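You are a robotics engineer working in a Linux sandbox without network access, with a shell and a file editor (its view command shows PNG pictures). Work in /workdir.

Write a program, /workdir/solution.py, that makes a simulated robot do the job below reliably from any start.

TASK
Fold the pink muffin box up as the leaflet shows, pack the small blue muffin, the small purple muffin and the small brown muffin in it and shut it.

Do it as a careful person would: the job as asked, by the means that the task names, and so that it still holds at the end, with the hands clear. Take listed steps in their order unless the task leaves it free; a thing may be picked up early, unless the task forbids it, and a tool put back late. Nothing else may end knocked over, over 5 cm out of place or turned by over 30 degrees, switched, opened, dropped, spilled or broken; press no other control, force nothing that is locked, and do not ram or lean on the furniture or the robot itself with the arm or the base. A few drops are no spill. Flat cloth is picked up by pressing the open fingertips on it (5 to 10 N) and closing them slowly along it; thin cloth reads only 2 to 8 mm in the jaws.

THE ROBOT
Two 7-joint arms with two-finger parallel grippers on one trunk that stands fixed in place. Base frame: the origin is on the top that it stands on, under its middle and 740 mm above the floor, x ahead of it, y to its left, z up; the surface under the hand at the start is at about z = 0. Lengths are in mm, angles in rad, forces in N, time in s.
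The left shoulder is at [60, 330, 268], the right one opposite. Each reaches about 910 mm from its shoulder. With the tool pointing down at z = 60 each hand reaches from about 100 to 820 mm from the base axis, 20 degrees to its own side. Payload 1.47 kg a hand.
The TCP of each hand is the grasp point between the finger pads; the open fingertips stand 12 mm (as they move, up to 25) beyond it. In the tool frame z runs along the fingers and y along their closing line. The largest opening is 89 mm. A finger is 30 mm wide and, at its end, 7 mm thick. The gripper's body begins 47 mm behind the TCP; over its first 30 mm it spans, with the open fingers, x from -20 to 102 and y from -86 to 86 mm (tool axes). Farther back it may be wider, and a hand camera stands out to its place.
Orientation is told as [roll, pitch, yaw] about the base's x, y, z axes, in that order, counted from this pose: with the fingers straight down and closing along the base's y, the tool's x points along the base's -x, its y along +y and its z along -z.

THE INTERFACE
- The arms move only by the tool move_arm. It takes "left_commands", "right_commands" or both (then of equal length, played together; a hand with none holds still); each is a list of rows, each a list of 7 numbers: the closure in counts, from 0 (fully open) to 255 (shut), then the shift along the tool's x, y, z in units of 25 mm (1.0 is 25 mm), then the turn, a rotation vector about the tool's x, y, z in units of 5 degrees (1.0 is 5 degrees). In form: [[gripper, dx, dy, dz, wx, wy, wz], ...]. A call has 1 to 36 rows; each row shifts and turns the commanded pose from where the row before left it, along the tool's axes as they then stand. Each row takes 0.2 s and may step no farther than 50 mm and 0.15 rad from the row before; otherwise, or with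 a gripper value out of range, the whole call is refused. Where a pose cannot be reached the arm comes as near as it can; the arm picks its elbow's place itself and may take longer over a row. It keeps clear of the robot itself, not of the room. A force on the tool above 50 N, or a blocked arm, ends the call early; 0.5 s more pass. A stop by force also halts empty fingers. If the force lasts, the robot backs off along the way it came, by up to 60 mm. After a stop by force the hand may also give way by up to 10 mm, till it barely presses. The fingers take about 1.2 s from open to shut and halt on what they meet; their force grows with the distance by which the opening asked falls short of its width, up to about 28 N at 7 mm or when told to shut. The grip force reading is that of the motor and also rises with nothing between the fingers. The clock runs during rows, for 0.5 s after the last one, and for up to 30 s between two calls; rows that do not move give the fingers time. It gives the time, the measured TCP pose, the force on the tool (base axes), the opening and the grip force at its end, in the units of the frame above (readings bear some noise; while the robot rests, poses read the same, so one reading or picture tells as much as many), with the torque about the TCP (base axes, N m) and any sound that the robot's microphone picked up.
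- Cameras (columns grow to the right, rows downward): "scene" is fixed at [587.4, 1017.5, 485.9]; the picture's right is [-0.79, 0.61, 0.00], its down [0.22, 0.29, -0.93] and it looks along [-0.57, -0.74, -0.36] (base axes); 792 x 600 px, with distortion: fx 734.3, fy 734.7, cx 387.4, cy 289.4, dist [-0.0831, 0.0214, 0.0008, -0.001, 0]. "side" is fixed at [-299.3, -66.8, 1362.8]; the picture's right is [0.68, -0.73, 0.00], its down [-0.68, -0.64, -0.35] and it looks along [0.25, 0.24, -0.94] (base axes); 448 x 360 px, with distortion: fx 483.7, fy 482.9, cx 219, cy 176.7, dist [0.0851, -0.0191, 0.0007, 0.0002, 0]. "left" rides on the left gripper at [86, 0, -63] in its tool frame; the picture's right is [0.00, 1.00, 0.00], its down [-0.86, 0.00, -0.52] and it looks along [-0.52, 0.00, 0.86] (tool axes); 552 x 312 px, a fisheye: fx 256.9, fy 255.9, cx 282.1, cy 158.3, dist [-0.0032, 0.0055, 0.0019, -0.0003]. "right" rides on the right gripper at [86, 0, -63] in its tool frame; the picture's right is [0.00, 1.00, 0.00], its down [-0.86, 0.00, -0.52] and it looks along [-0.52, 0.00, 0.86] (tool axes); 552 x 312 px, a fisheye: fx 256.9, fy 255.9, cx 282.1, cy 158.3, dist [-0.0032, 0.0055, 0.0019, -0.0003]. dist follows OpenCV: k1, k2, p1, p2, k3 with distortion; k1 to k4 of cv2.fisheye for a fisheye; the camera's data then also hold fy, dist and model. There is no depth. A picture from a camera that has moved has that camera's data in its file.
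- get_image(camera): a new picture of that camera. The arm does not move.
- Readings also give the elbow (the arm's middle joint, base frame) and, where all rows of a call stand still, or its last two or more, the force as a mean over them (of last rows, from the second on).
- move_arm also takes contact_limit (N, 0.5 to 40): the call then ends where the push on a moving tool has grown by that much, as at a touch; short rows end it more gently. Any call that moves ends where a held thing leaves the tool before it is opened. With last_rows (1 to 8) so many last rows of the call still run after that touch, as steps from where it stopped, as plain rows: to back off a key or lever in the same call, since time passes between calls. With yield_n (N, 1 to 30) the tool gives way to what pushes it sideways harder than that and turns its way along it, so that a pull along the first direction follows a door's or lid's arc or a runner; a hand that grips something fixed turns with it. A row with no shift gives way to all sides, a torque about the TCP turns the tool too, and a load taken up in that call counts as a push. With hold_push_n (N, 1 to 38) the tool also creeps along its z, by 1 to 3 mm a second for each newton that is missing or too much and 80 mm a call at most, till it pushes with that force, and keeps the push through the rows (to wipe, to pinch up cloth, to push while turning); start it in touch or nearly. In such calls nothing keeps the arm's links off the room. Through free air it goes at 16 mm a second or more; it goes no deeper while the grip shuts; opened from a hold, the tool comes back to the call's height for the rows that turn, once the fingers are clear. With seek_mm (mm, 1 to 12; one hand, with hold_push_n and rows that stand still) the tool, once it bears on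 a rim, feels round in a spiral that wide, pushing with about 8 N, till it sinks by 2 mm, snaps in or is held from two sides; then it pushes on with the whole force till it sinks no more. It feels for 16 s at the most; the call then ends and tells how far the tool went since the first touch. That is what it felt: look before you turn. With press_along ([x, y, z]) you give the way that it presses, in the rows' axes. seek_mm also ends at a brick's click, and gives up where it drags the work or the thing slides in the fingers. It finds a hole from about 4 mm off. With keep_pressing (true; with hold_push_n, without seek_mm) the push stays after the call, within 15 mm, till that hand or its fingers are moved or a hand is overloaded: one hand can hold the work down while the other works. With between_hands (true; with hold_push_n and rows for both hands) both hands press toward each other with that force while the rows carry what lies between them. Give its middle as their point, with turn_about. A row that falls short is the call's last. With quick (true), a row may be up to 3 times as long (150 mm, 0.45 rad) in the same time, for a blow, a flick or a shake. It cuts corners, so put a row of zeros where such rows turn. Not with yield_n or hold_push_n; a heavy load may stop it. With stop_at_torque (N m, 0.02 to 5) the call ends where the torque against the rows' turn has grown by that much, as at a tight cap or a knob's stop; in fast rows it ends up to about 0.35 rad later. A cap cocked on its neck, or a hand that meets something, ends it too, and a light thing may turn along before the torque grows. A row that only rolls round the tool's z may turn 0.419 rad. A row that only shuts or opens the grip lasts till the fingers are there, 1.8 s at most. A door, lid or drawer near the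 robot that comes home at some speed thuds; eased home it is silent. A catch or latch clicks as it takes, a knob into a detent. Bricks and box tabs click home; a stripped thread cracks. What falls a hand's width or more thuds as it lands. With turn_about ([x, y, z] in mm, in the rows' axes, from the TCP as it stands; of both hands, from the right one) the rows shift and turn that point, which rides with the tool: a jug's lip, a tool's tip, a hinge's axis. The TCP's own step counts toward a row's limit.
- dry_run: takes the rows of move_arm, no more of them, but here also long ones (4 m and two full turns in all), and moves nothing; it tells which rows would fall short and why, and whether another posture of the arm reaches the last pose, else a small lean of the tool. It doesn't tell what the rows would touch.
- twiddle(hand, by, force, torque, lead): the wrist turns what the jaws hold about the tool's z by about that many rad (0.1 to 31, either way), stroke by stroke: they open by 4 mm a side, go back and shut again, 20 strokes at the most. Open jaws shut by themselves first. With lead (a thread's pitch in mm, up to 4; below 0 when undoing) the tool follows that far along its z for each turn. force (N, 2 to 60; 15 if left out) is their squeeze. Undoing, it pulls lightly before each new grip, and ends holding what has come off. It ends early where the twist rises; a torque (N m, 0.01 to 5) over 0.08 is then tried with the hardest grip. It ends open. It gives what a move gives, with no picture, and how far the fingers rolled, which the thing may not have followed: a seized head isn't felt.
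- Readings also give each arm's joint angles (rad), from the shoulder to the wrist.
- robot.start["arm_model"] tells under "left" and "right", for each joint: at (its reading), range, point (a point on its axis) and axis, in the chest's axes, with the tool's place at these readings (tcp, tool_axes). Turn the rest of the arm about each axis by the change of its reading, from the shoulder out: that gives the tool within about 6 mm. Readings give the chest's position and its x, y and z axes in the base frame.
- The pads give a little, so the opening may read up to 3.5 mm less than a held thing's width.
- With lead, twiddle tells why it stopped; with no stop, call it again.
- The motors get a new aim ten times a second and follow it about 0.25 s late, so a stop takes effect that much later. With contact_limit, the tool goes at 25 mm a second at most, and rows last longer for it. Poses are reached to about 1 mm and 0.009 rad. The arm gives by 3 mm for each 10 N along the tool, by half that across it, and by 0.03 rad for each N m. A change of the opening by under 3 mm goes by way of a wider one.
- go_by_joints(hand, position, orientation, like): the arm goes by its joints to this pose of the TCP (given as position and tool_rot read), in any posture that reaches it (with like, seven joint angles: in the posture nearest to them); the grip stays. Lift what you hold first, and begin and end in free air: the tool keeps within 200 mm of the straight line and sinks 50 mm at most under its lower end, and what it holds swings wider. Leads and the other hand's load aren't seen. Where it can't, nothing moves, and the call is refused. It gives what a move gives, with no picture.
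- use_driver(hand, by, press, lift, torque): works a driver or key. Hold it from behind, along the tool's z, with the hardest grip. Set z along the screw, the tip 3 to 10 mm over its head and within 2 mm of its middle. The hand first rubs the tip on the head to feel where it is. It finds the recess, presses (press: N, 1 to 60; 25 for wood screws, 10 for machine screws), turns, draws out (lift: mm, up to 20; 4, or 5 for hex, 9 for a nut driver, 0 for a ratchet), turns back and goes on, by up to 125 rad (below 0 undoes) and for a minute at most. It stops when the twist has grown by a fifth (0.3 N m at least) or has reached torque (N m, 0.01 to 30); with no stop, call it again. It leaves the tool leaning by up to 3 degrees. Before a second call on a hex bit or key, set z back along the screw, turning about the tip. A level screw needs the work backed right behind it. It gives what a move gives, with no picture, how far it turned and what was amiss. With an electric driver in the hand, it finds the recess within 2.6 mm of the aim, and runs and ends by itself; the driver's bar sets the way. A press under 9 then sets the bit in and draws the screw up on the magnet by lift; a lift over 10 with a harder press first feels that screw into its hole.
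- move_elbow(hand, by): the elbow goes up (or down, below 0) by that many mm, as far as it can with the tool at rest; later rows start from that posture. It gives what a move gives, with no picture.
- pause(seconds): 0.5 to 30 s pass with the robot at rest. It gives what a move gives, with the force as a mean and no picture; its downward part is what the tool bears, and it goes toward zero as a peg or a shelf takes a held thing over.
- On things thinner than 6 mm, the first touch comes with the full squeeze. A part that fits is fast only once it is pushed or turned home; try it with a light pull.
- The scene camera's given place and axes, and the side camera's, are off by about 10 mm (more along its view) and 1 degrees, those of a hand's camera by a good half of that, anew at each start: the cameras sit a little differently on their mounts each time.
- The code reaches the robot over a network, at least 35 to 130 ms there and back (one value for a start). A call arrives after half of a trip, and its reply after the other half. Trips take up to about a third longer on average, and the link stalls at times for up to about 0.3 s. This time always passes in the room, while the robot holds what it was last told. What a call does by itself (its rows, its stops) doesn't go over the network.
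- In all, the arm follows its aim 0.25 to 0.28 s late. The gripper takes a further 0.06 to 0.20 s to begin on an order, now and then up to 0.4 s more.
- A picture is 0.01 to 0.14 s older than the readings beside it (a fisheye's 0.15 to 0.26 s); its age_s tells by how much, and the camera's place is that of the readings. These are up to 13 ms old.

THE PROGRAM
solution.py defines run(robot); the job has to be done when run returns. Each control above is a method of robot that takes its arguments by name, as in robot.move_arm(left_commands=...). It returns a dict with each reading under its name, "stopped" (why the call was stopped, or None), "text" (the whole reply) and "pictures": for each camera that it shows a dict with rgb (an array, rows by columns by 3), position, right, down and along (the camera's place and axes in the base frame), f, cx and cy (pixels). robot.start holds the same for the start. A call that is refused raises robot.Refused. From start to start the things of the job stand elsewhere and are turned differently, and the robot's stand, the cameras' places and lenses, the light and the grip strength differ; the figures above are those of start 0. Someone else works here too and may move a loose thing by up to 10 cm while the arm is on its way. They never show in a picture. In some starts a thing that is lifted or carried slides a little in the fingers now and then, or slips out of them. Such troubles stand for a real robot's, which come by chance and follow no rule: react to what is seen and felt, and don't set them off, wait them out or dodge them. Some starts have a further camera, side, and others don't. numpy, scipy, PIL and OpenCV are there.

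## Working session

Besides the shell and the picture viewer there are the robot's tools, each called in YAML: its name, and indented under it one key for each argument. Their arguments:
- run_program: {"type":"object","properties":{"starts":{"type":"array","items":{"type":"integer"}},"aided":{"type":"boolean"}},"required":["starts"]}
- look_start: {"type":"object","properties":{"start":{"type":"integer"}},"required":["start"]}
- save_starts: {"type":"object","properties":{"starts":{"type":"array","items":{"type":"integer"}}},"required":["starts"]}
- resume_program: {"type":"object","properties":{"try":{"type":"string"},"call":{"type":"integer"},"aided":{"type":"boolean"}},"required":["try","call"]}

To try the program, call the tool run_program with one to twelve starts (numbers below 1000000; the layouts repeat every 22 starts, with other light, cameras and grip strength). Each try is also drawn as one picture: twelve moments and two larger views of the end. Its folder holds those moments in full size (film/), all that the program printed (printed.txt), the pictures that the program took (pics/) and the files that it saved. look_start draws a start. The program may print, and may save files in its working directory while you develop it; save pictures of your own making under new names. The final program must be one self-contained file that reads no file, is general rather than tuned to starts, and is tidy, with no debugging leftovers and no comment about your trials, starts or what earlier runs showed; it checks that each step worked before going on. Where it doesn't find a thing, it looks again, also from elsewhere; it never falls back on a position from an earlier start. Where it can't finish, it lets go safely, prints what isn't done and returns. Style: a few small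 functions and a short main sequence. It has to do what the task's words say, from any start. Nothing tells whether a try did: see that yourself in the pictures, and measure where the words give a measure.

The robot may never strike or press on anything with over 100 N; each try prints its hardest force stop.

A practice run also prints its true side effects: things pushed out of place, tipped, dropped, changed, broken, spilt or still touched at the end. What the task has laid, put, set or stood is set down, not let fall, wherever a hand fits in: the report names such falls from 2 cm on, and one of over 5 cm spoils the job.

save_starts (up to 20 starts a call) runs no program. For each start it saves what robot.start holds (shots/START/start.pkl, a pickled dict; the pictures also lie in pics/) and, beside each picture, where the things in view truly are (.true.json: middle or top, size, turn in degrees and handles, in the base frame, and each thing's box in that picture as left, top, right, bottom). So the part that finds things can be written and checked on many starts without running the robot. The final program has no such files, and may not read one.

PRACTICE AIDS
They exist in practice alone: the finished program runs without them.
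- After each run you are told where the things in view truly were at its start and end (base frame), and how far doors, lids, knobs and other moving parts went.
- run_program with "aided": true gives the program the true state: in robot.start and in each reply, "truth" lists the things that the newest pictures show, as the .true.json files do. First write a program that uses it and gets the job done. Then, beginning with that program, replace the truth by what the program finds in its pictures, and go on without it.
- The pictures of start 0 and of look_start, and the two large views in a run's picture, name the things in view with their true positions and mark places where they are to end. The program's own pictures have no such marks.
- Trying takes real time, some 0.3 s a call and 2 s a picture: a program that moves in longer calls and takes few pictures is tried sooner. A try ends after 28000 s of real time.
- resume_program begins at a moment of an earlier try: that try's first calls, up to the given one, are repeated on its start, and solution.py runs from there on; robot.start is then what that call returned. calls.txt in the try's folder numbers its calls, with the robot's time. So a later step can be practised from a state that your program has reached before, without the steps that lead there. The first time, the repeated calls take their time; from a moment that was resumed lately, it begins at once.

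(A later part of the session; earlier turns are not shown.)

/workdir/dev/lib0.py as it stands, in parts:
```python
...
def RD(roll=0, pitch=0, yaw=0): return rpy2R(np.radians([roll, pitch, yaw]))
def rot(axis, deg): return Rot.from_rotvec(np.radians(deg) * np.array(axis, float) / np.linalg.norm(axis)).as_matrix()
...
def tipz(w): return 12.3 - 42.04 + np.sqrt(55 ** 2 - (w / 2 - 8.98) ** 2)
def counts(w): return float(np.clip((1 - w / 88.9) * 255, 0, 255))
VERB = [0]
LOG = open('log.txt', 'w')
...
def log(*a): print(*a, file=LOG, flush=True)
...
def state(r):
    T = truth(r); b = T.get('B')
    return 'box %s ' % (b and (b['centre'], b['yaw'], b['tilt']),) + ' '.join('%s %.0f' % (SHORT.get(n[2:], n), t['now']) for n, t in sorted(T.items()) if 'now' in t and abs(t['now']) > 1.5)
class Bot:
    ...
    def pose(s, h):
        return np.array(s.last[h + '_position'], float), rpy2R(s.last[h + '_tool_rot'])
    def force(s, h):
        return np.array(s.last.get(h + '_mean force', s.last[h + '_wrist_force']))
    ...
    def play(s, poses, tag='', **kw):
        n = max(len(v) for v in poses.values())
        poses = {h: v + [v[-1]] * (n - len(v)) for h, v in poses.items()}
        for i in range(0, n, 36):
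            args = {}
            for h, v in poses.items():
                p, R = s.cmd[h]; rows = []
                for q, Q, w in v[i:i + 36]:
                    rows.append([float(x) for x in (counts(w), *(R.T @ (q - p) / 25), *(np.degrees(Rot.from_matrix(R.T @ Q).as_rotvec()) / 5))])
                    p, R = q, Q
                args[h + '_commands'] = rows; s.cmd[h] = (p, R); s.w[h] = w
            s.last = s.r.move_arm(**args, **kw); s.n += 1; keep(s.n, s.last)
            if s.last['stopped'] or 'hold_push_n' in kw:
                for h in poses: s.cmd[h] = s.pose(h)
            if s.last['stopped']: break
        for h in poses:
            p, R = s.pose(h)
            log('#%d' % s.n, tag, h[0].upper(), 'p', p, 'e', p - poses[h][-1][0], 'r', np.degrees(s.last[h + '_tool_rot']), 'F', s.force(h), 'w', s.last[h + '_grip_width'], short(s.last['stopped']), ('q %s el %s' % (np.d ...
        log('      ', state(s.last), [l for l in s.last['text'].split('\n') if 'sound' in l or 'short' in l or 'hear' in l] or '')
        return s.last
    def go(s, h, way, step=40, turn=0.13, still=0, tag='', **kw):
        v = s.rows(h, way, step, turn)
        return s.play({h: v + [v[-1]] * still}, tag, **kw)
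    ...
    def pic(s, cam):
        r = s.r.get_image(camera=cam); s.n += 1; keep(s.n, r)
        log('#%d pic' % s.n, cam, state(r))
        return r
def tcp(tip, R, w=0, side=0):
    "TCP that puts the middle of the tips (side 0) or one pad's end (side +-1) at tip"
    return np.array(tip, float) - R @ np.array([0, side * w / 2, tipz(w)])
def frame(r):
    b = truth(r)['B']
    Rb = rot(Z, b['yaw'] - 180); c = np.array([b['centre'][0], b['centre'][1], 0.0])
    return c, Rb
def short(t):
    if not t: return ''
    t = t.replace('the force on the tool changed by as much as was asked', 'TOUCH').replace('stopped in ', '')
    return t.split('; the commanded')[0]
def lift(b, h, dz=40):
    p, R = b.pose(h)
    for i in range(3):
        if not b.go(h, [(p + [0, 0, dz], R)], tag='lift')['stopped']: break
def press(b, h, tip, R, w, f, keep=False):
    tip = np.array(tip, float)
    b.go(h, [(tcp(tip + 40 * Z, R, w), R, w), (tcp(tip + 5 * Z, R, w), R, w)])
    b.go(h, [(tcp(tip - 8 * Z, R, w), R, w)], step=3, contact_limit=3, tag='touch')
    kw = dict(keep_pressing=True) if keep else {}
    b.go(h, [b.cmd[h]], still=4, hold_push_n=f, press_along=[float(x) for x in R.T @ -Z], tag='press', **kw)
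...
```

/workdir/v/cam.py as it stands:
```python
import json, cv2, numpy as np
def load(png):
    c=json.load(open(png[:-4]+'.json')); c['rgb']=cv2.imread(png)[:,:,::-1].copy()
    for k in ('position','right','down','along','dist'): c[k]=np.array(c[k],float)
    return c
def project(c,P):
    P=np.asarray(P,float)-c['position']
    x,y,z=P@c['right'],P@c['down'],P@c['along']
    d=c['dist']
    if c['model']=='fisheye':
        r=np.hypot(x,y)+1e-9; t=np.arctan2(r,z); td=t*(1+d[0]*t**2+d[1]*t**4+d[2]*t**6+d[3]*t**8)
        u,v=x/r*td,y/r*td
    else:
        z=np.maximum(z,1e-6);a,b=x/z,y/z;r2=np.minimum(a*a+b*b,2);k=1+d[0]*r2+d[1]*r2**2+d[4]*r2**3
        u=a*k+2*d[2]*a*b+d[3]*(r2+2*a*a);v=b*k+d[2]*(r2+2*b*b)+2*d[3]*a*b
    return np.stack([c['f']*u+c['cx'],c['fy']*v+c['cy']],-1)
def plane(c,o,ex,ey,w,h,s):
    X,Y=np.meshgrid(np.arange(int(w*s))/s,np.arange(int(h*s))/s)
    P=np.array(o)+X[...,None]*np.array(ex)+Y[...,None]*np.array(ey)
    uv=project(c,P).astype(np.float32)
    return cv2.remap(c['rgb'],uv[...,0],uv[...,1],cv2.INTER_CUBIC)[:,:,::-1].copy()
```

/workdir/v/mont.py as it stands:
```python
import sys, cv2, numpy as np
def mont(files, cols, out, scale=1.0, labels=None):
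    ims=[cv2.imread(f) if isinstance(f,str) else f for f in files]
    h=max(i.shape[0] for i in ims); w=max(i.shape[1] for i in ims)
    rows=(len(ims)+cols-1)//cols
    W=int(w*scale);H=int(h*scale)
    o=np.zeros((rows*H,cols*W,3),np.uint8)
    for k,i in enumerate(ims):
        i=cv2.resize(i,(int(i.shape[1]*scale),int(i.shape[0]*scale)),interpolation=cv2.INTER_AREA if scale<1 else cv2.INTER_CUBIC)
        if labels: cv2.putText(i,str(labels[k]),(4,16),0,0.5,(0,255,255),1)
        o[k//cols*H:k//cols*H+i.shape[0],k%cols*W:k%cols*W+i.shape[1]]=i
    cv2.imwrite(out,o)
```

```bash
cd /workdir; dev/lg 38
```

```text
runs/008_start0
       box ([160.0, 22.0, 2.0], 180.0, 0)  
#11 press R p [159.5 -50.   26.6] e [ 0.   0.7 -0.8] r [-0.7  0.1 20. ] F [-2.9 -8.8 25.7] w 0.2  
       box ([160.0, 23.0, 1.0], 180.0, 0)  
#12  L p [251.7 160.  199.5] e [ 1.7  0.  -0.5] r [  0.1   0.3 -89.8] F [-0.1  0.2  0. ] w 88.9  
       box ([160.0, 23.0, 1.0], 180.0, 0)  
#13  L p [251.3  83.4  20.6] e [1.5 1.4 0.5] r [ -3.1   0.  -89.9] F [ 0.7 -0.1 -0.5] w 88.9  
       box ([160.0, 23.0, 1.0], 180.0, 0)  
#14 touch L p [250.6  82.4  14.9] e [0.8 0.4 4.8] r [ -2.9   0.1 -89.9] F [-0.2 -0.1  2. ] w 88.9 row 4 (left hand): TOUCH 
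       box ([160.0, 23.0, 1.0], 180.0, 0)  
z0 -1.1442141212538992
#15  L p [250.2  81.8  14.9] e [ 0.4 -0.2 -0.3] r [ -3.    0.  -89.9] F [ 0.1 -0.2  0.3] w 88.9  
       box ([160.0, 24.0, 1.0], 180.0, 0)  
#16 edge L p [243.3  82.5  15.5] e [5.5 0.5 0.3] r [ -2.8   0.  -89.8] F [ 0.4  0.4 -0.4] w 88.9 row 10 (left hand): TOUCH 
       box ([160.0, 24.0, 1.0], 180.0, 0)  
u0 50.59415511504142
#17 th 0 L p [240.8  84.   15.5] e [4.5 2.  0.5] r [ -2.5  -0.2 -89.5] F [10.4  4.2  0.4] w 89.1  
       box ([158.0, 25.0, 1.0], -179.0, 0) LS 2 
#18 th 5 L p [240.2  84.7  19.1] e [ 4.   2.7 -0. ] r [ -2.7  -0.2 -89.4] F [ 9.2  4.7 -1. ] w 89.1  
       box ([158.0, 25.0, 1.0], -179.0, 0) LS 6 
#19 th 10 L p [239.1  84.2  22.8] e [ 3.3  2.2 -0.5] r [ -2.7  -0.2 -89.4] F [ 9.   4.8 -1.2] w 89.1  
       box ([158.0, 25.0, 1.0], -179.0, 0) LS 10 
#20 th 15 L p [235.6  80.9  26.6] e [ 0.5 -1.1 -0.8] r [ -3.1  -0.4 -90.2] F [ 1.5  1.  -0.1] w 88.6  
       box ([158.0, 25.0, 1.0], -179.0, 0)  
#21 th 20 L p [234.5  81.3  31.2] e [ 0.4 -0.7 -0.2] r [ -3.1  -0.4 -90.2] F [-0.2  0.3  0.2] w 88.6  
       box ([158.0, 25.0, 1.0], -179.0, 0)  
#22 th 25 L p [232.5  81.6  34.3] e [-0.4 -0.4 -1. ] r [ -3.1  -0.4 -90.2] F [-0.2  0.2  0.1] w 88.6  
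       box ([158.0, 25.0, 1.0], -179.0, 0)  
#23 th 30 L p [231.1  82.1  38.1] e [-0.2  0.1 -0.9] r [ -3.1  -0.4 -90.2] F [ 0.2 -0.2 -0.2] w 88.6  
       box ([158.0, 25.0, 1.0], -179.0, 0)  
#24 th 40 L p [227.3  80.7  45.9] e [-0.1 -1.3  0. ] r [ -3.1  -0.4 -90.2] F [ 0.   0.1 -0.1] w 88.6  
       box ([158.0, 25.0, 1.0], -179.0, 0)  
#25 th 50 L p [222.8  81.1  50.8] e [ 0.4 -0.9 -1. ] r [ -3.1  -0.4 -90.2] F [0.  0.3 0. ] w 88.6  
       box ([158.0, 25.0, 1.0], -179.0, 0)  
#26 th 60 L p [216.7  82.4  55.4] e [ 0.4  0.4 -1.2] r [ -3.1  -0.4 -90.2] F [-0.1 -0.1  0.2] w 88.6  
       box ([158.0, 26.0, 1.0], -179.0, 0)  
#27 pic scene box ([158.0, 26.0, 1.0], -179.0, 0) 
#28 pic side box ([158.0, 26.0, 1.0], -179.0, 0) 
#29 pic left box ([158.0, 26.0, 1.0], -179.0, 0) 
```

```bash
cd /workdir; cat > dev/e4.py <<'E'
def run(robot):
    b = Bot(robot); h='right'
    c,Rb = frame(b.pic('side'))
    o = Rb@X; C = c+76.5*o
    Rv = Rb@RD(0,0,-90); ax = np.cross(o,Z)
    def hand(phi, din, w, z=3.0, wc=None):
        R = rot(ax,phi)@Rv
        return (tcp(C-din*o+z*Z,R,w,-1),R,wc or w)
    b.go(h,[((200,20,100),RD(0,0,-40),66)])
    b.go(h,[hand(-2,11,66,40),hand(-2,11,66,8)],still=2)
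    b.go(h,[hand(-2,11,66,-5)],step=2,contact_limit=4,tag='touch')
    p,R=b.pose(h); z0=(p+R@[0,-33,tipz(66)])[2]; log('z0',z0)
    zp=z0-8
    b.go(h,[hand(-2,11,66,zp)],still=3,tag='press')
    b.play({h:[hand(-2,8,59,zp,55)]*5},tag='pinch'); log(b.last['right_grip_force'])
    b.play({h:[hand(phi,8,57,zp,55 if phi<15 else 51) for phi in (3,8,13,18,23,28,33,33,33,33)]},tag='lift'); log(b.last['right_grip_force'],b.last['right_moment'])
    b.pic('scene'); b.pic('right')
    b.play({h:[hand(phi,6,w,zp+3) for phi,w in ((28,47),(23,43),(18,39),(13,35),(8,31),(4,27),(0,23),(0,19),(0,19),(0,19))]},tag='close'); log(b.last['right_grip_force'],b.last['right_moment'])
    b.pic('scene'); b.pic('right')
    b.play({h:[hand(0,4,w,zp+3) for w in (15,11,7,7,7,7)]},tag='close'); log(b.last['right_grip_force'],b.last['right_moment'])
    b.play({h:[hand(0,4,w,zp+5) for w in (15,25,35,45,55,66,66,66,66)]},tag='open')
    log(state(robot.pause(seconds=5)))
    lift(b,h,70)
    b.pic('scene')
    log(state(robot.pause(seconds=20)))
E
dev/mk e4
```

```text
(no output)
```

resume_program:
  try: "008_start0"
  call: 7
  aided: true

```text
start 0: the program ran to its end; ended at 61 s after 18 calls; force stops 0; side effects: none; picture: runs/009_start0/film.png
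truly, at the start (base frame, mm): pink muffin box middle [194.0, 155.0, 2.0], turned 176.0 degrees; small blue muffin middle [206.0, 473.0, 21.0], turned -111.0 degrees; pink muffin box inside top [194.0, 153.0, 3.0], turned 176.0 degrees; small purple muffin middle [121.0, 497.0, 21.0], turned -41.0 degrees; small brown muffin middle [42.0, 537.0, 21.0], turned 29.0 degrees; box leaflet middle [417.0, 121.0, 133.0], turned -92.0 degrees; pink muffin box left back ear middle [289.0, 41.0, 2.0], turned to 0.0 degrees (shut 90.0, open 0.0); pink muffin box left side middle [296.0, 148.0, 2.0], turned to -0.0 degrees (shut 90.0, open 0.0); pink muffin box left lid wing middle [271.0, -64.0, 2.0], turned to 0.0 degrees (shut 90.0, open 0.0); pink muffin box back wall middle [187.0, 48.0, 2.0], turned to -0.0 degrees (shut 90.0, open 0.0); pink muffin box left front ear middle [303.0, 255.0, 2.0], turned to -0.0 degrees (shut 90.0, open 0.0); pink muffin box lid middle [180.0, -54.0, 2.0], turned to 0.0 degrees (shut 90.0, open 0.0); folded blue t-shirt middle [292.0, 871.0, 31.0], turned -89.0 degrees; long platter middle [123.0, 501.0, 6.0], turned 69.0 degrees; folded navy t-shirt middle [295.0, 875.0, 10.0], turned -91.0 degrees; pink muffin box front wall middle [202.0, 262.0, 2.0], turned to -0.0 degrees (shut 90.0, open 0.0)
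truly, at the end (base frame, mm): pink muffin box middle [157.0, 21.0, 2.0], turned 179.0 degrees; small blue muffin middle [206.0, 473.0, 21.0], turned -111.0 degrees; pink muffin box inside top [157.0, 19.0, 3.0], turned 179.0 degrees; small purple muffin middle [121.0, 497.0, 21.0], turned -41.0 degrees; small brown muffin middle [42.0, 537.0, 21.0], turned 29.0 degrees; pink muffin box left side middle [259.0, 20.0, 3.0], turned to 3.1 degrees (shut 90.0, open 0.0); pink muffin box left back ear middle [258.0, -87.0, 3.0], turned to 0.3 degrees (shut 90.0, open 0.0); pink muffin box left front ear middle [260.0, 128.0, 3.0], turned to 0.0 degrees (shut 90.0, open 0.0); pink muffin box back wall middle [156.0, -86.0, 2.0], turned to 0.0 degrees (shut 90.0, open 0.0); box leaflet middle [417.0, 121.0, 133.0], turned -92.0 degrees; pink muffin box front wall middle [158.0, 128.0, 2.0], turned to 0.1 degrees (shut 90.0, open 0.0); pink muffin box wall top middle [158.0, 157.0, 2.0], turned to 0.0 degrees (shut 90.0, open 0.0); pink muffin box inner wall middle [159.0, 186.0, 2.0], turned to 0.0 degrees (shut 90.0, open 0.0); pink muffin box left lid wing middle [247.0, -192.0, 2.0], turned to 0.1 degrees (shut 90.0, open 0.0); pink muffin box right side middle [55.0, 22.0, 2.0], turned to 0.2 degrees (shut 90.0, open 0.0); pink muffin box lid middle [155.0, -188.0, 2.0], turned to -0.0 degrees (shut 90.0, open 0.0)
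truly, parts that move: pink muffin box left back ear turns from 90 (shut) to 0 (open) degrees: 0 at the start, 0 to 0.3 on the way, 0.3 at the end; pink muffin box left side turns from 90 (shut) to 0 (open) degrees: -0 at the start, -0 to 3.1 on the way, 3.1 at the end; pink muffin box left lid wing turns from 90 (shut) to 0 (open) degrees: 0 at the start, 0 to 0.1 on the way, 0.1 at the end; pink muffin box back wall turns from 90 (shut) to 0 (open) degrees: -0 at the start, -0 to 0.2 on the way, 0 at the end; pink muffin box left front ear turns from 90 (shut) to 0 (open) degrees: -0 at the start, -0 to -0 on the way, 0 at the end; pink muffin box lid turns from 90 (shut) to 0 (open) degrees: 0 at the start, 0 to 0 on the way, -0 at the end; pink muffin box front wall turns from 90 (shut) to 0 (open) degrees: -0 at the start, -0 to 0.3 on the way, 0.1 at the end; pink muffin box right side turns from 90 (shut) to 0 (open) degrees: -0 at the start, -0 to 0.2 on the way, 0.2 at the end
```

```bash
cd /workdir; dev/lg
```

```text
runs/009_start0
#1 pic side box ([160.0, 22.0, 2.0], 179.0, 0) 
#2  R p [200.3  20.8  99.4] e [ 0.3  0.8 -0.6] r [ -0.1   0.2 -39.9] F [-0.9 -0.4  0.8] w 66.2  
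       box ([160.0, 22.0, 2.0], 179.0, 0)  
#3  R p [258.6  19.8  25.3] e [-0.6 -0.5 -1.3] r [ -2.1  -0.3 -91.1] F [-0.1  0.1 -0.4] w 66.2  
       box ([160.0, 22.0, 2.0], 179.0, 0)  
#4 touch R p [259.7  20.2  21.1] e [ 0.5 -0.1  7.5] r [ -2.2  -0.3 -91.1] F [-0.4 -0.6  2.3] w 66.6 row 5 (right hand): TOUCH 
       box ([160.0, 22.0, 2.0], 179.0, 0)  
z0 2.6305102885730456
#5 press R p [259.9  20.7  20.2] e [0.7 0.4 7. ] r [ -2.    0.1 -91.1] F [-2.1 -5.7 15.9] w 68.5  
       box ([160.0, 22.0, 2.0], 179.0, 0)  
#6 pinch R p [260.   21.7  22.9] e [1.3 1.4 8. ] r [ -2.3   0.2 -90.9] F [-1.9 -4.6 18.9] w 57.4  
       box ([161.0, 23.0, 2.0], 179.0, 0)  
10.4
#7 lift R p [245.3  23.4  29.3] e [4.7 2.8 1. ] r [ 21.3   0.2 -90.7] F [-1.2  0.7  1.7] w 48.3 row 7 (right hand): the held thing left the tool 
       box ([159.0, 22.0, 2.0], 180.0, 0) LS 3 
0.6 [-0.04, 0.03, -0.01]
#8 pic scene box ([158.0, 22.0, 2.0], 180.0, 0) LS 3
#9 pic right box ([158.0, 22.0, 2.0], 180.0, 0) LS 3
#10 close R p [242.9  21.3  27.9] e [2.9 0.7 5. ] r [  0.6   0.3 -91.1] F [ 2.9 -0.6  9.9] w 19.3  
       box ([157.0, 22.0, 2.0], 179.0, 0)  
2.9 [-0.06, -0.13, 0.04]
#11 pic scene box ([157.0, 22.0, 2.0], 179.0, 0) 
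#12 pic right box ([157.0, 22.0, 2.0], 179.0, 0) 
#13 close R p [238.7  22.2  27.6] e [2.7 1.5 5. ] r [  0.2   0.3 -91.1] F [ 1.4 -0.4 11.8] w 3.3  
       box ([157.0, 22.0, 2.0], 179.0, 0)  
2.2 [-0.09, 0.0, 0.05]
#14 open R p [265.4  19.7  21.6] e [-0.1 -0.5  2.2] r [ -0.5   0.  -91. ] F [-2.9 -1.9 10.4] w 67.2  
       box ([157.0, 21.0, 2.0], 179.0, 0) LS 3 
box ([157.0, 21.0, 2.0], 179.0, 0) LS 3
#15 lift R p [264.4  15.4  90.7] e [-1.  -4.3 -0.9] r [ -0.1   0.3 -91.1] F [0.1 0.5 0.2] w 65.6  
       box ([157.0, 21.0, 2.0], 179.0, 0) LS 3 
#16 pic scene box ([157.0, 21.0, 2.0], 179.0, 0) LS 3
box ([157.0, 21.0, 2.0], 179.0, 0) LS 3
```

```bash
cd /workdir; cat > dev/e7.py <<'E'
def run(robot):
    b = Bot(robot); h='left'
    cam=robot.start['pictures']['scene']
    p=np.array([350,710,300.])
    az=np.degrees(np.arctan2(*(cam['position']-p)[1::-1]))
    for yaw,w in [(az,88.9),(az,40),(az,0),(az-90,0)]:
        b.go(h,[(p,RD(0,0,yaw),w)],still=8)
        b.pic('scene')
E
dev/mk e7
```

```text
(no output)
```

run_program:
  starts: [0]
  aided: true

```text
start 0: the program ran to its end; ended at 16 s after 8 calls; force stops 0; side effects: none; picture: runs/010_start0/film.png
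truly, at the start (base frame, mm): pink muffin box middle [194.0, 155.0, 2.0], turned 176.0 degrees; small blue muffin middle [206.0, 473.0, 21.0], turned -111.0 degrees; pink muffin box inside top [194.0, 153.0, 3.0], turned 176.0 degrees; small purple muffin middle [121.0, 497.0, 21.0], turned -41.0 degrees; small brown muffin middle [42.0, 537.0, 21.0], turned 29.0 degrees; box leaflet middle [417.0, 121.0, 133.0], turned -92.0 degrees; pink muffin box left back ear middle [289.0, 41.0, 2.0], turned to 0.0 degrees (shut 90.0, open 0.0); pink muffin box left side middle [296.0, 148.0, 2.0], turned to -0.0 degrees (shut 90.0, open 0.0); pink muffin box left lid wing middle [271.0, -64.0, 2.0], turned to 0.0 degrees (shut 90.0, open 0.0); pink muffin box back wall middle [187.0, 48.0, 2.0], turned to -0.0 degrees (shut 90.0, open 0.0); pink muffin box left front ear middle [303.0, 255.0, 2.0], turned to -0.0 degrees (shut 90.0, open 0.0); pink muffin box lid middle [180.0, -54.0, 2.0], turned to 0.0 degrees (shut 90.0, open 0.0); folded blue t-shirt middle [292.0, 871.0, 31.0], turned -89.0 degrees; long platter middle [123.0, 501.0, 6.0], turned 69.0 degrees; folded navy t-shirt middle [295.0, 875.0, 10.0], turned -91.0 degrees; pink muffin box front wall middle [202.0, 262.0, 2.0], turned to -0.0 degrees (shut 90.0, open 0.0)
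truly, at the end (base frame, mm): pink muffin box middle [194.0, 155.0, 2.0], turned 176.0 degrees; small blue muffin middle [206.0, 473.0, 21.0], turned -111.0 degrees; pink muffin box inside top [194.0, 153.0, 3.0], turned 176.0 degrees; small purple muffin middle [121.0, 497.0, 21.0], turned -41.0 degrees; small brown muffin middle [42.0, 537.0, 21.0], turned 29.0 degrees; box leaflet middle [417.0, 121.0, 133.0], turned -92.0 degrees; pink muffin box left back ear middle [289.0, 41.0, 2.0], turned to 0.0 degrees (shut 90.0, open 0.0); pink muffin box left side middle [296.0, 148.0, 2.0], turned to -0.0 degrees (shut 90.0, open 0.0); pink muffin box left lid wing middle [271.0, -64.0, 2.0], turned to 0.0 degrees (shut 90.0, open 0.0); folded blue t-shirt middle [292.0, 871.0, 31.0], turned -89.0 degrees; pink muffin box back wall middle [187.0, 48.0, 2.0], turned to -0.0 degrees (shut 90.0, open 0.0); folded navy t-shirt middle [295.0, 875.0, 10.0], turned -91.0 degrees; pink muffin box left front ear middle [303.0, 255.0, 2.0], turned to -0.0 degrees (shut 90.0, open 0.0); pink muffin box lid middle [180.0, -54.0, 2.0], turned to 0.0 degrees (shut 90.0, open 0.0); pink muffin box front wall middle [202.0, 262.0, 2.0], turned to -0.0 degrees (shut 90.0, open 0.0); pink muffin box lid flap middle [174.0, -151.0, 2.0], turned to 0.0 degrees (shut 90.0, open 0.0)
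truly, parts that move: pink muffin box left back ear turns from 90 (shut) to 0 (open) degrees: 0 at the start, 0 to 0 on the way, 0 at the end; pink muffin box left side turns from 90 (shut) to 0 (open) degrees: -0 at the start, -0 to -0 on the way, -0 at the end; pink muffin box left lid wing turns from 90 (shut) to 0 (open) degrees: 0 at the start, 0 to 0 on the way, 0 at the end; pink muffin box back wall turns from 90 (shut) to 0 (open) degrees: -0 at the start, -0 to -0 on the way, -0 at the end; pink muffin box left front ear turns from 90 (shut) to 0 (open) degrees: -0 at the start, -0 to -0 on the way, -0 at the end; pink muffin box lid turns from 90 (shut) to 0 (open) degrees: 0 at the start, 0 to 0 on the way, 0 at the end; pink muffin box front wall turns from 90 (shut) to 0 (open) degrees: -0 at the start, -0 to -0 on the way, -0 at the end; pink muffin box lid flap turns from 90 (shut) to 0 (open) degrees: 0 at the start, 0 to 0 on the way, 0 at the end
```

```bash
cd /workdir; python3 - <<'E'
import sys,glob,json,pickle; sys.path.insert(0,'v')
from mont import *
from cam import *
from scipy.spatial.transform import Rotation as Rot
d=sorted(glob.glob('runs/*'))[-1]
f=open(d+'/rec.pkl','rb'); R=[]
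try:
    while 1: R.append(pickle.load(f)[1])
except EOFError: pass
R=[r for r in R if 'left_position' in r]
ims=[]
for k,(fn,r) in enumerate(zip(sorted(glob.glob(d+'/pics/*scene.png'))[1:],R)):
    c=load(fn); p=np.array(r['left_position']); Q=Rot.from_euler('xyz',r['left_tool_rot']).as_matrix()@np.diag([-1,1,-1.])
    e=Q[:,1] if k<3 else Q[:,0]
    s=2.0
    a=plane(c,p-110*e-190*Q[:,2],e,Q[:,2],240,240,s)
    a=(255*(a/255.)**0.55).astype(np.uint8)
    for u in range(-100,130,20):
        cv2.line(a,(int((u+110)*s),0),(int((u+110)*s),480),(0,160,160),1) if u%100==0 else cv2.line(a,(int((u+110)*s),470),(int((u+110)*s),480),(0,255,255),1)
    for z in range(-180,50,20):
        cv2.line(a,(0,int((z+190)*s)),(480 if z%100==0 else 10,int((z+190)*s)),(0,160,160),1)
    ims.append(a)
mont(ims,4,'v/a.png')
E
```

```text
(no output)
```

View /workdir/v/a.png

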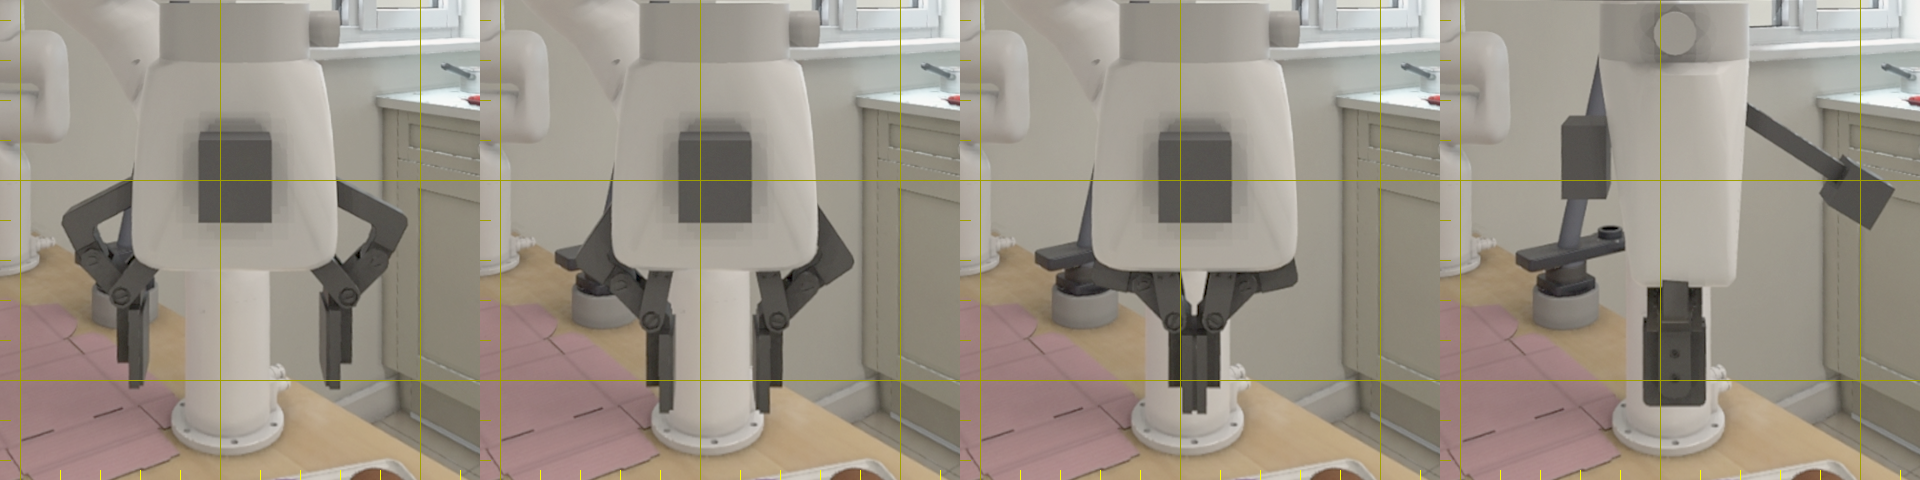

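```bash
cd /workdir; cat > dev/e8.py <<'E'
def run(robot):
    b = Bot(robot)
    c,Rb = frame(b.pic('side'))
    press(b,'right',c+Rb@[-45,-15,3],Rb@rot(X,25)@RD(0,0,0),0,22,True)
    b.go('left',[((250,550,330),RD(0,0,-20),0),((300,300,330),RD(0,0,-60)),((270,160,200),RD(0,0,-90))])
    h='left'
    o = Rb@X; C = c+Rb@[76.5,25,1.5]
    R = Rb@RD(0,0,-90)
    def hand(u,z): return (tcp(C+(u+7)*o+z*Z,R,0),R,0)
    def polar(th,r): return hand(r*np.cos(np.radians(th)),r*np.sin(np.radians(th)))
    b.go(h,[hand(57,40),hand(57,4)],still=2)
    b.go(h,[hand(57,-6)],step=2,contact_limit=3,tag='touch')
    p,Q=b.pose(h); z0=(p+Q@[0,0,tipz(0)]-C)[2]; log('z0',z0)
    b.go(h,[hand(57,z0+0.2)],still=2)
    b.go(h,[hand(45,z0+0.2)],step=1,contact_limit=5,tag='edge')
    p,Q=b.pose(h); u0=(p+Q@[0,0,tipz(0)]-C)@o-7; log('u0',u0)
    for th in [0,10,20,30,40]:
        t=np.radians(th); r=u0*np.cos(t)-4*np.cos(t)**2
        b.go(h,[hand(r,z0+u0*np.sin(t)*0.95)],step=3,still=4,tag='th %d'%th)
    b.pic('scene'); b.pic('side'); b.pic('left')
    for u,z in [(25,31),(10,38),(0,39),(10,38),(20,36),(0,39),(-10,38),(-20,34),(-10,38),(0,39),(10,39),(-20,34),(-30,25),(-35,18),(-20,34),(-10,38),(0,39),(10,39)]:
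        b.go(h,[hand(u,z)],step=5,still=4,tag='%d %d'%(u,z))
    log(state(robot.pause(seconds=10)))
    log(state(robot.pause(seconds=30)))
E
dev/mk e8
```

```text
(no output)
```

resume_program:
  try: "008_start0"
  call: 7
  aided: true

```text
start 0: the program ran to its end; ended at 127 s after 44 calls; force stops 0; side effects: muffin box is still touched; picture: runs/011_start0/film.png
truly, at the start (base frame, mm): pink muffin box middle [194.0, 155.0, 2.0], turned 176.0 degrees; small blue muffin middle [206.0, 473.0, 21.0], turned -111.0 degrees; pink muffin box inside top [194.0, 153.0, 3.0], turned 176.0 degrees; small purple muffin middle [121.0, 497.0, 21.0], turned -41.0 degrees; small brown muffin middle [42.0, 537.0, 21.0], turned 29.0 degrees; box leaflet middle [417.0, 121.0, 133.0], turned -92.0 degrees; pink muffin box left back ear middle [289.0, 41.0, 2.0], turned to 0.0 degrees (shut 90.0, open 0.0); pink muffin box left side middle [296.0, 148.0, 2.0], turned to -0.0 degrees (shut 90.0, open 0.0); pink muffin box left lid wing middle [271.0, -64.0, 2.0], turned to 0.0 degrees (shut 90.0, open 0.0); pink muffin box back wall middle [187.0, 48.0, 2.0], turned to -0.0 degrees (shut 90.0, open 0.0); pink muffin box left front ear middle [303.0, 255.0, 2.0], turned to -0.0 degrees (shut 90.0, open 0.0); pink muffin box lid middle [180.0, -54.0, 2.0], turned to 0.0 degrees (shut 90.0, open 0.0); folded blue t-shirt middle [292.0, 871.0, 31.0], turned -89.0 degrees; long platter middle [123.0, 501.0, 6.0], turned 69.0 degrees; folded navy t-shirt middle [295.0, 875.0, 10.0], turned -91.0 degrees; pink muffin box front wall middle [202.0, 262.0, 2.0], turned to -0.0 degrees (shut 90.0, open 0.0)
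truly, at the end (base frame, mm): pink muffin box middle [160.0, 22.0, 2.0], turned 179.0 degrees; small blue muffin middle [206.0, 473.0, 21.0], turned -111.0 degrees; pink muffin box inside top [160.0, 21.0, 3.0], turned 179.0 degrees; small purple muffin middle [121.0, 497.0, 21.0], turned -41.0 degrees; small brown muffin middle [42.0, 537.0, 21.0], turned 29.0 degrees; pink muffin box right side middle [58.0, 23.0, 2.0], turned to 0.2 degrees (shut 90.0, open 0.0); pink muffin box back wall middle [159.0, -85.0, 2.0], turned to 0.0 degrees (shut 90.0, open 0.0); pink muffin box right back ear middle [57.0, -83.0, 2.0], turned to 0.1 degrees (shut 90.0, open 0.0); pink muffin box front wall middle [162.0, 130.0, 2.0], turned to 0.1 degrees (shut 90.0, open 0.0); pink muffin box right front ear middle [60.0, 131.0, 2.0], turned to -0.0 degrees (shut 90.0, open 0.0); pink muffin box left side middle [262.0, 21.0, 2.0], turned to 0.2 degrees (shut 90.0, open 0.0); pink muffin box left back ear middle [261.0, -86.0, 2.0], turned to 0.2 degrees (shut 90.0, open 0.0); pink muffin box wall top middle [162.0, 158.0, 2.0], turned to -0.0 degrees (shut 90.0, open 0.0); pink muffin box lid middle [158.0, -187.0, 2.0], turned to -0.0 degrees (shut 90.0, open 0.0); pink muffin box right lid wing middle [66.0, -189.0, 2.0], turned to 0.0 degrees (shut 90.0, open 0.0); pink muffin box inner wall middle [162.0, 187.0, 2.0], turned to -0.0 degrees (shut 90.0, open 0.0)
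truly, parts that move: pink muffin box left back ear turns from 90 (shut) to 0 (open) degrees: 0 at the start, 0 to 0.2 on the way, 0.2 at the end; pink muffin box left side turns from 90 (shut) to 0 (open) degrees: -0 at the start, -0 to 0.3 on the way, 0.2 at the end; pink muffin box left lid wing turns from 90 (shut) to 0 (open) degrees: 0 at the start, 0 to 0 on the way, 0 at the end; pink muffin box back wall turns from 90 (shut) to 0 (open) degrees: -0 at the start, -0 to -0 on the way, 0 at the end; pink muffin box left front ear turns from 90 (shut) to 0 (open) degrees: -0 at the start, -0 to -0 on the way, -0 at the end; pink muffin box lid turns from 90 (shut) to 0 (open) degrees: 0 at the start, 0 to 0 on the way, -0 at the end; pink muffin box front wall turns from 90 (shut) to 0 (open) degrees: -0 at the start, -0 to 0.2 on the way, 0.1 at the end; pink muffin box right side turns from 90 (shut) to 0 (open) degrees: 0.2 at the start, 0.2 to 0.2 on the way, 0.2 at the end
```

```bash
cd /workdir; dev/lg | paste - - | sed -e 's/r \[[^]]*\]//' -e 's/ \+/ /g'
```

```text
runs/011_start0	#1 pic side box ([160.0, 22.0, 2.0], 179.0, 0) 
#2 R p [114.4 -3.1 40.6] e [-0.2 -0.5 10.4] F [ 0.5 -0.4 -0.2] w 0.2 	 box ([160.0, 22.0, 2.0], 179.0, 0) ["right hand out of reach, approached as far as the arm can: row 6 (row 6: the arm would meet the robot's body; short by 10.0 mm and 0.0 rad)"]
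#3 touch R p [114.5 -3.2 40.4] e [-0.1 -0.6 23.2] F [-0.5 0.2 -0.7] w 0.2 	 box ([160.0, 22.0, 2.0], 179.0, 0) ["right hand out of reach, approached as far as the arm can: row 3 (row 3: the arm would meet the robot's body; short by 3.0 mm and 0.0 rad)"]
#4 press R p [114.5 -3.2 40.4] e [-0.1 -0.6 23.2] F [0.2 0.3 0.5] w 0.2 	 box ([160.0, 22.0, 2.0], 179.0, 0) ["right hand out of reach, approached as far as the arm can: row 1 (row 1: the arm would meet the robot's body; short by 0.0 mm and 0.0 rad)"]
#5 L p [ 68.2 730.5 283.6] e [-201.8 570.5 83.6] F [ 0. 0.7 -0.6] w 76.1 row 1 (right hand): the arm was blocked (arm near the robot's body) q [-88. -15. -1. 123. -0. 72. 91.] el [56.5, 305.7, 564.1]	 box ([160.0, 22.0, 2.0], 179.0, 0) 
#6 L p [ 68.2 730.4 283.4] e [-232.7 685.9 253.4] F [ 0.1 0.2 -0.2] w 76.1 row 1 (right hand): the arm was blocked (arm near the robot's body) q [-88. -15. -1. 123. -0. 72. 91.] el [56.5, 305.7, 564.1]	 box ([160.0, 22.0, 2.0], 179.0, 0) 
#7 touch L p [ 68.2 730.5 283.4] e [-232.7 686. 263.4] F [-0.2 0.8 -0.3] w 63.5 row 1 (right hand): the arm was blocked (arm near the robot's body) q [-88. -15. -1. 123. -0. 72. 91.] el [56.5, 305.7, 564.1]	 box ([160.0, 22.0, 2.0], 179.0, 0) 
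z0 257.37804647821827	#8 L p [ 68.1 730.5 283.3] e [-232.8 686. -0.3] F [ 1. -0.7 -0.2] w 0.1 row 1 (right hand): the arm was blocked (hand on the robot's body) q [-88. -15. -1. 123. -0. 72. 91.] el [56.5, 305.7, 564.1]
 box ([160.0, 22.0, 2.0], 179.0, 0) 	#9 edge L p [ 68.2 730.5 283.3] e [-220.7 685.7 -0.3] F [ 0.1 -0.4 -0.1] w 0.1 row 1 (right hand): the arm was blocked (hand on the robot's body) q [-88. -15. -1. 123. -0. 72. 91.] el [56.5, 305.7, 564.1]
 box ([160.0, 22.0, 2.0], 179.0, 0) 	u0 -187.65104837617213
#16 th 0 L p [ 60.4 409.6 283. ] e [ 8.1 360.7 -0.4] F [-0.2 -0.1 0.1] w 0.1 	 box ([160.0, 22.0, 2.0], 179.0, 0) ["left hand out of reach, approached as far as the arm can: row 1 (row 1: the arm would meet the robot's body; short by 3.0 mm and 0.0 rad)"]
#17 th 10 L p [ 60.3 409.5 280.2] e [ 5. 360.7 27.8] F [ 0.1 0. -0.9] w 0.1 	 box ([160.0, 22.0, 2.0], 179.0, 0) ["left hand out of reach, approached as far as the arm can: row 5 (row 5: the arm would meet the robot's body; short by 3.0 mm and 0.0 rad)"]
#18 th 20 L p [ 60.3 409.5 280.2] e [ -3.8 360.8 57.8] F [-0.6 -0.1 -0.2] w 0.1 	 box ([160.0, 22.0, 2.0], 179.0, 0) ["left hand out of reach, approached as far as the arm can: row 2 (row 2: the arm would meet the robot's body; short by 3.0 mm and 0.0 rad)"]
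#19 th 30 L p [ 60.3 409.5 280.2] e [-18.1 361.1 85.9] F [ 0.5 -0.3 -0.1] w 0.1 	 box ([160.0, 22.0, 2.0], 179.0, 0) ["left hand out of reach, approached as far as the arm can: row 1 (row 1: the arm would meet the robot's body; short by 3.0 mm and 0.0 rad)"]
#20 th 40 L p [ 60.3 409.5 280.2] e [-37.5 361.4 111.4] F [-0.1 0.2 0.5] w 0.1 	 box ([160.0, 22.0, 2.0], 179.0, 0) ["left hand out of reach, approached as far as the arm can: row 3 (row 3: the arm would meet the robot's body; short by 3.0 mm and 0.0 rad)"]
#21 pic scene box ([160.0, 22.0, 2.0], 179.0, 0) 	#22 pic side box ([160.0, 22.0, 2.0], 179.0, 0) 
#23 pic left box ([160.0, 22.0, 2.0], 179.0, 0) 	#25 25 31 L p [ 60.3 409.5 280.2] e [-208.6 364.4 223.2] F [-0.3 -0.6 0.1] w 0.1 
 box ([160.0, 22.0, 2.0], 179.0, 0) ["left hand out of reach, approached as far as the arm can: row 1 (row 1: the arm would meet the robot's body; short by 5.0 mm and 0.0 rad)"]	#26 10 38 L p [ 60.3 409.5 280.2] e [-193.6 364.1 216.2] F [ 0.3 -0.7 0.1] w 0.1 
 box ([160.0, 22.0, 2.0], 179.0, 0) ["left hand out of reach, approached as far as the arm can: row 1 (row 1: the arm would meet the robot's body; short by 4.0 mm and 0.0 rad)"]	#27 0 39 L p [ 60.3 409.5 280.2] e [-183.6 364. 215.2] F [-0.8 -0.2 -0.2] w 0.1 
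 box ([160.0, 22.0, 2.0], 179.0, 0) ["left hand out of reach, approached as far as the arm can: row 1 (row 1: the arm would meet the robot's body; short by 3.0 mm and 0.0 rad)"]	#28 10 38 L p [ 67.3 417. 279. ] e [-186.6 371.6 215. ] F [-0. 0.2 -0. ] w 0.1 
 box ([160.0, 22.0, 2.0], 179.0, 0) 	#29 20 36 L p [ 73.4 424.7 276.7] e [-190.5 379.5 214.7] F [ 0.1 -0.1 0.2] w 0.1 
 box ([160.0, 22.0, 2.0], 179.0, 0) 	#30 0 39 L p [ 62. 411.8 278.2] e [-181.9 366.3 213.2] F [ 0.2 -0.2 0.2] w 0.1 
 box ([160.0, 22.0, 2.0], 179.0, 0) 	#31 -10 38 L p [ 62. 411.8 278.2] e [-171.9 366.1 214.2] F [-0.3 0.6 0. ] w 0.1 
 box ([160.0, 22.0, 2.0], 179.0, 0) ["left hand out of reach, approached as far as the arm can: row 1 (row 1: the arm would meet the robot's body; short by 4.0 mm and 0.0 rad)"]	#32 -20 34 L p [ 62. 411.8 278.2] e [-161.9 365.9 218.2] F [-0.6 -0.1 -0.5] w 0.1 
 box ([160.0, 22.0, 2.0], 179.0, 0) ["left hand out of reach, approached as far as the arm can: row 1 (row 1: the arm would meet the robot's body; short by 4.0 mm and 0.0 rad)"]	#33 -10 38 L p [ 68.4 418.6 281.5] e [-165.5 372.9 217.5] F [-0.2 -0.2 -0. ] w 0.1 
 box ([160.0, 22.0, 2.0], 179.0, 0) 	#34 0 39 L p [ 75.3 426. 282.7] e [-168.6 380.5 217.7] F [ 0.1 -0.1 0. ] w 0.1 
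 box ([160.0, 22.0, 2.0], 179.0, 0) 	#35 10 39 L p [ 82.3 433.5 282.7] e [-171.6 388.1 217.7] F [ 0.4 0.1 -0. ] w 0.1 
 box ([160.0, 22.0, 2.0], 179.0, 0) 	#36 -20 34 L p [ 63.4 412.6 278. ] e [-160.5 366.7 218. ] F [-0.2 -0.1 -0.1] w 0.1 
 box ([160.0, 22.0, 2.0], 179.0, 0) 	#37 -30 25 L p [ 63.4 412.5 277.9] e [-150.5 366.4 226.9] F [ 0. -0.6 0.4] w 0.1 
 box ([160.0, 22.0, 2.0], 179.0, 0) ["left hand out of reach, approached as far as the arm can: row 1 (row 1: the arm would meet the robot's body; short by 5.0 mm and 0.0 rad)"]	#38 -35 18 L p [ 63.4 412.6 277.9] e [-145.5 366.5 233.9] F [-0.3 -0.4 0. ] w 0.1 
 box ([160.0, 22.0, 2.0], 179.0, 0) ["left hand out of reach, approached as far as the arm can: row 1 (row 1: the arm would meet the robot's body; short by 4.0 mm and 0.0 rad)"]	#39 -20 34 L p [ 73.2 423.1 294.3] e [-150.7 377.2 234.3] F [ 0.1 -0. -0.1] w 0.1 
 box ([160.0, 22.0, 2.0], 179.0, 0) 	#40 -10 38 L p [ 79.4 430. 297.9] e [-154.5 384.3 233.9] F [-0.1 -0.2 0. ] w 0.1 
 box ([160.0, 22.0, 2.0], 179.0, 0) 	#41 0 39 L p [ 86.9 437.7 299.9] e [-157. 392.2 234.9] F [ 0.1 0. -0.1] w 0.1 
 box ([160.0, 22.0, 2.0], 179.0, 0) 	#42 10 39 L p [ 93.4 444.7 299.7] e [-160.5 399.3 234.7] F [0. 0.2 0.1] w 0.1 
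 box ([160.0, 22.0, 2.0], 179.0, 0) 	box ([160.0, 22.0, 2.0], 179.0, 0) 
box ([160.0, 22.0, 2.0], 179.0, 0) 	
```

```bash
cd /workdir; python3 - <<'E'
s=open('dev/lib0.py').read()
old=s[s.index("        for h in poses:\n            p, R = s.pose(h)\n            log("):s.index("    def go(s")]
new='''        t = s.last['text']; line = '#%d %s ' % (s.n, tag)
        for h in poses:
            p, R = s.pose(h); e = p - poses[h][-1][0]
            line += '%s%s %sF%s w%.1f ' % (h[0].upper(), p.round().astype(int), 'e%s ' % e if np.abs(e).max() > 1.5 else '', s.force(h), s.last[h + '_grip_width'])
            if VERB[0] or 'block' in t: line += 'q%s el%s ' % (np.degrees(s.last[h + '_joint angles']).round(), s.last[h + '_elbow'])
        log(' '.join((line + short(s.last['stopped']) + ' | ' + state(s.last) + ' ' + ' '.join(l for l in t.split('\\n') if 'sound' in l or 'short by' in l or 'hear' in l or 'leant' in l)).split()))
        if ABORT[0] and ('blocked' in t or 'out of reach' in t):
            s.pic('scene'); s.pic('side'); raise Abort()
        return s.last
'''
s=s.replace(old,new).replace("VERB = [0]","VERB = [0]; ABORT = [1]\nclass Abort(Exception): pass")
s=s.replace("""'box %s ' % (b and (b['centre'], b['yaw'], b['tilt']),)""","""('B(%.0f,%.0f,%.0f y%.0f t%.0f) ' % (*b['centre'], (b['yaw'] % 360) - 180, b['tilt']) if b else '')""")
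s=s.replace("return t.split('; the commanded')[0]","return t.split('; the commanded')[0].replace(' (right hand)', 'R').replace(' (left hand)', 'L')")
s+='''
def run(robot):
    try: main(robot)
    except Abort: log('ABORTED')
'''
open('dev/lib0.py','w').write(s)
s=open('dev/e8.py').read()
s=s.replace("def run(","def main(").replace("[-45,-15,3],Rb@rot(X,25)@RD(0,0,0)","[-35,-15,3],Rb@rot(X,20)@RD(0,0,50)")
open('dev/e8.py','w').write(s)
E
dev/mk e8
```

```text
(no output)
```

resume_program:
  try: "008_start0"
  call: 7
  aided: true

```text
start 0: the program ran to its end; ended at 19 s after 6 calls; force stops 1, the hardest at 79 N; side effects: none; picture: runs/012_start0/film.png
truly, at the start (base frame, mm): pink muffin box middle [194.0, 155.0, 2.0], turned 176.0 degrees; small blue muffin middle [206.0, 473.0, 21.0], turned -111.0 degrees; pink muffin box inside top [194.0, 153.0, 3.0], turned 176.0 degrees; small purple muffin middle [121.0, 497.0, 21.0], turned -41.0 degrees; small brown muffin middle [42.0, 537.0, 21.0], turned 29.0 degrees; box leaflet middle [417.0, 121.0, 133.0], turned -92.0 degrees; pink muffin box left back ear middle [289.0, 41.0, 2.0], turned to 0.0 degrees (shut 90.0, open 0.0); pink muffin box left side middle [296.0, 148.0, 2.0], turned to -0.0 degrees (shut 90.0, open 0.0); pink muffin box left lid wing middle [271.0, -64.0, 2.0], turned to 0.0 degrees (shut 90.0, open 0.0); pink muffin box back wall middle [187.0, 48.0, 2.0], turned to -0.0 degrees (shut 90.0, open 0.0); pink muffin box left front ear middle [303.0, 255.0, 2.0], turned to -0.0 degrees (shut 90.0, open 0.0); pink muffin box lid middle [180.0, -54.0, 2.0], turned to 0.0 degrees (shut 90.0, open 0.0); folded blue t-shirt middle [292.0, 871.0, 31.0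], turned -89.0 degrees; long platter middle [123.0, 501.0, 6.0], turned 69.0 degrees; folded navy t-shirt middle [295.0, 875.0, 10.0], turned -91.0 degrees; pink muffin box front wall middle [202.0, 262.0, 2.0], turned to -0.0 degrees (shut 90.0, open 0.0)
truly, at the end (base frame, mm): pink muffin box middle [160.0, 27.0, 2.0], turned 179.0 degrees; small blue muffin middle [206.0, 473.0, 21.0], turned -111.0 degrees; pink muffin box inside top [160.0, 26.0, 3.0], turned 179.0 degrees; small purple muffin middle [121.0, 497.0, 21.0], turned -41.0 degrees; small brown muffin middle [42.0, 537.0, 21.0], turned 29.0 degrees; pink muffin box right side middle [58.0, 28.0, 2.0], turned to 0.2 degrees (shut 90.0, open 0.0); pink muffin box back wall middle [159.0, -80.0, 2.0], turned to 0.2 degrees (shut 90.0, open 0.0); pink muffin box right back ear middle [57.0, -78.0, 2.0], turned to 0.6 degrees (shut 90.0, open 0.0); pink muffin box front wall middle [162.0, 135.0, 2.0], turned to 0.5 degrees (shut 90.0, open 0.0); pink muffin box left side middle [263.0, 26.0, 2.0], turned to 0.3 degrees (shut 90.0, open 0.0); pink muffin box right front ear middle [60.0, 136.0, 2.0], turned to -0.0 degrees (shut 90.0, open 0.0); pink muffin box left back ear middle [261.0, -80.0, 2.0], turned to 0.2 degrees (shut 90.0, open 0.0); pink muffin box wall top middle [162.0, 164.0, 2.0], turned to 0.0 degrees (shut 90.0, open 0.0); pink muffin box lid middle [158.0, -182.0, 2.0], turned to -0.2 degrees (shut 90.0, open 0.0); pink muffin box left front ear middle [264.0, 134.0, 2.0], turned to 0.0 degrees (shut 90.0, open 0.0); pink muffin box inner wall middle [162.0, 192.0, 2.0], turned to 0.0 degrees (shut 90.0, open 0.0)
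truly, parts that move: pink muffin box left back ear turns from 90 (shut) to 0 (open) degrees: 0 at the start, 0 to 0.2 on the way, 0.2 at the end; pink muffin box left side turns from 90 (shut) to 0 (open) degrees: -0 at the start, -0 to 0.3 on the way, 0.3 at the end; pink muffin box left lid wing turns from 90 (shut) to 0 (open) degrees: 0 at the start, 0 to 0 on the way, 0 at the end; pink muffin box back wall turns from 90 (shut) to 0 (open) degrees: -0 at the start, -0 to 0.3 on the way, 0.2 at the end; pink muffin box left front ear turns from 90 (shut) to 0 (open) degrees: -0 at the start, -0 to -0 on the way, 0 at the end; pink muffin box lid turns from 90 (shut) to 0 (open) degrees: 0 at the start, -0.3 to 0 on the way, -0.2 at the end; pink muffin box front wall turns from 90 (shut) to 0 (open) degrees: -0 at the start, -0 to 0.5 on the way, 0.5 at the end; pink muffin box right side turns from 90 (shut) to 0 (open) degrees: 0.2 at the start, 0.2 to 0.2 on the way, 0.2 at the end
```

```bash
cd /workdir; dev/lg
```

```text
runs/012_start0
#1 pic side B(160,22,2 y-1 t0) 
#2 R[124 -1 30] F[-1.2 -0.5 1.3] w0.2 | B(160,22,2 y-1 t0)
#3 touch R[124 -1 30] e[-0.3 -0.3 12. ] F[-1.1 0.7 2.4] w0.2 row 2R: TOUCH | B(160,22,2 y-1 t0)
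#4 press R[125 5 29] e[ 0.8 5.8 -0.6] F[-0.2 -4.7 20.4] w0.2 row 3R: the force on the tool passed its limit at 79 N (the readings are from after the stop) | B(161,28,2 y-1 t0) right hand out of reach, approached as far as the arm can: row 2 (row 2: joint 1 at its end (1 is at the shoulder); short by 0.0 mm and 0.0 rad)
#5 pic scene B(160,27,2 y-1 t0) 
#6 pic side B(160,27,2 y-1 t0) 
ABORTED
```

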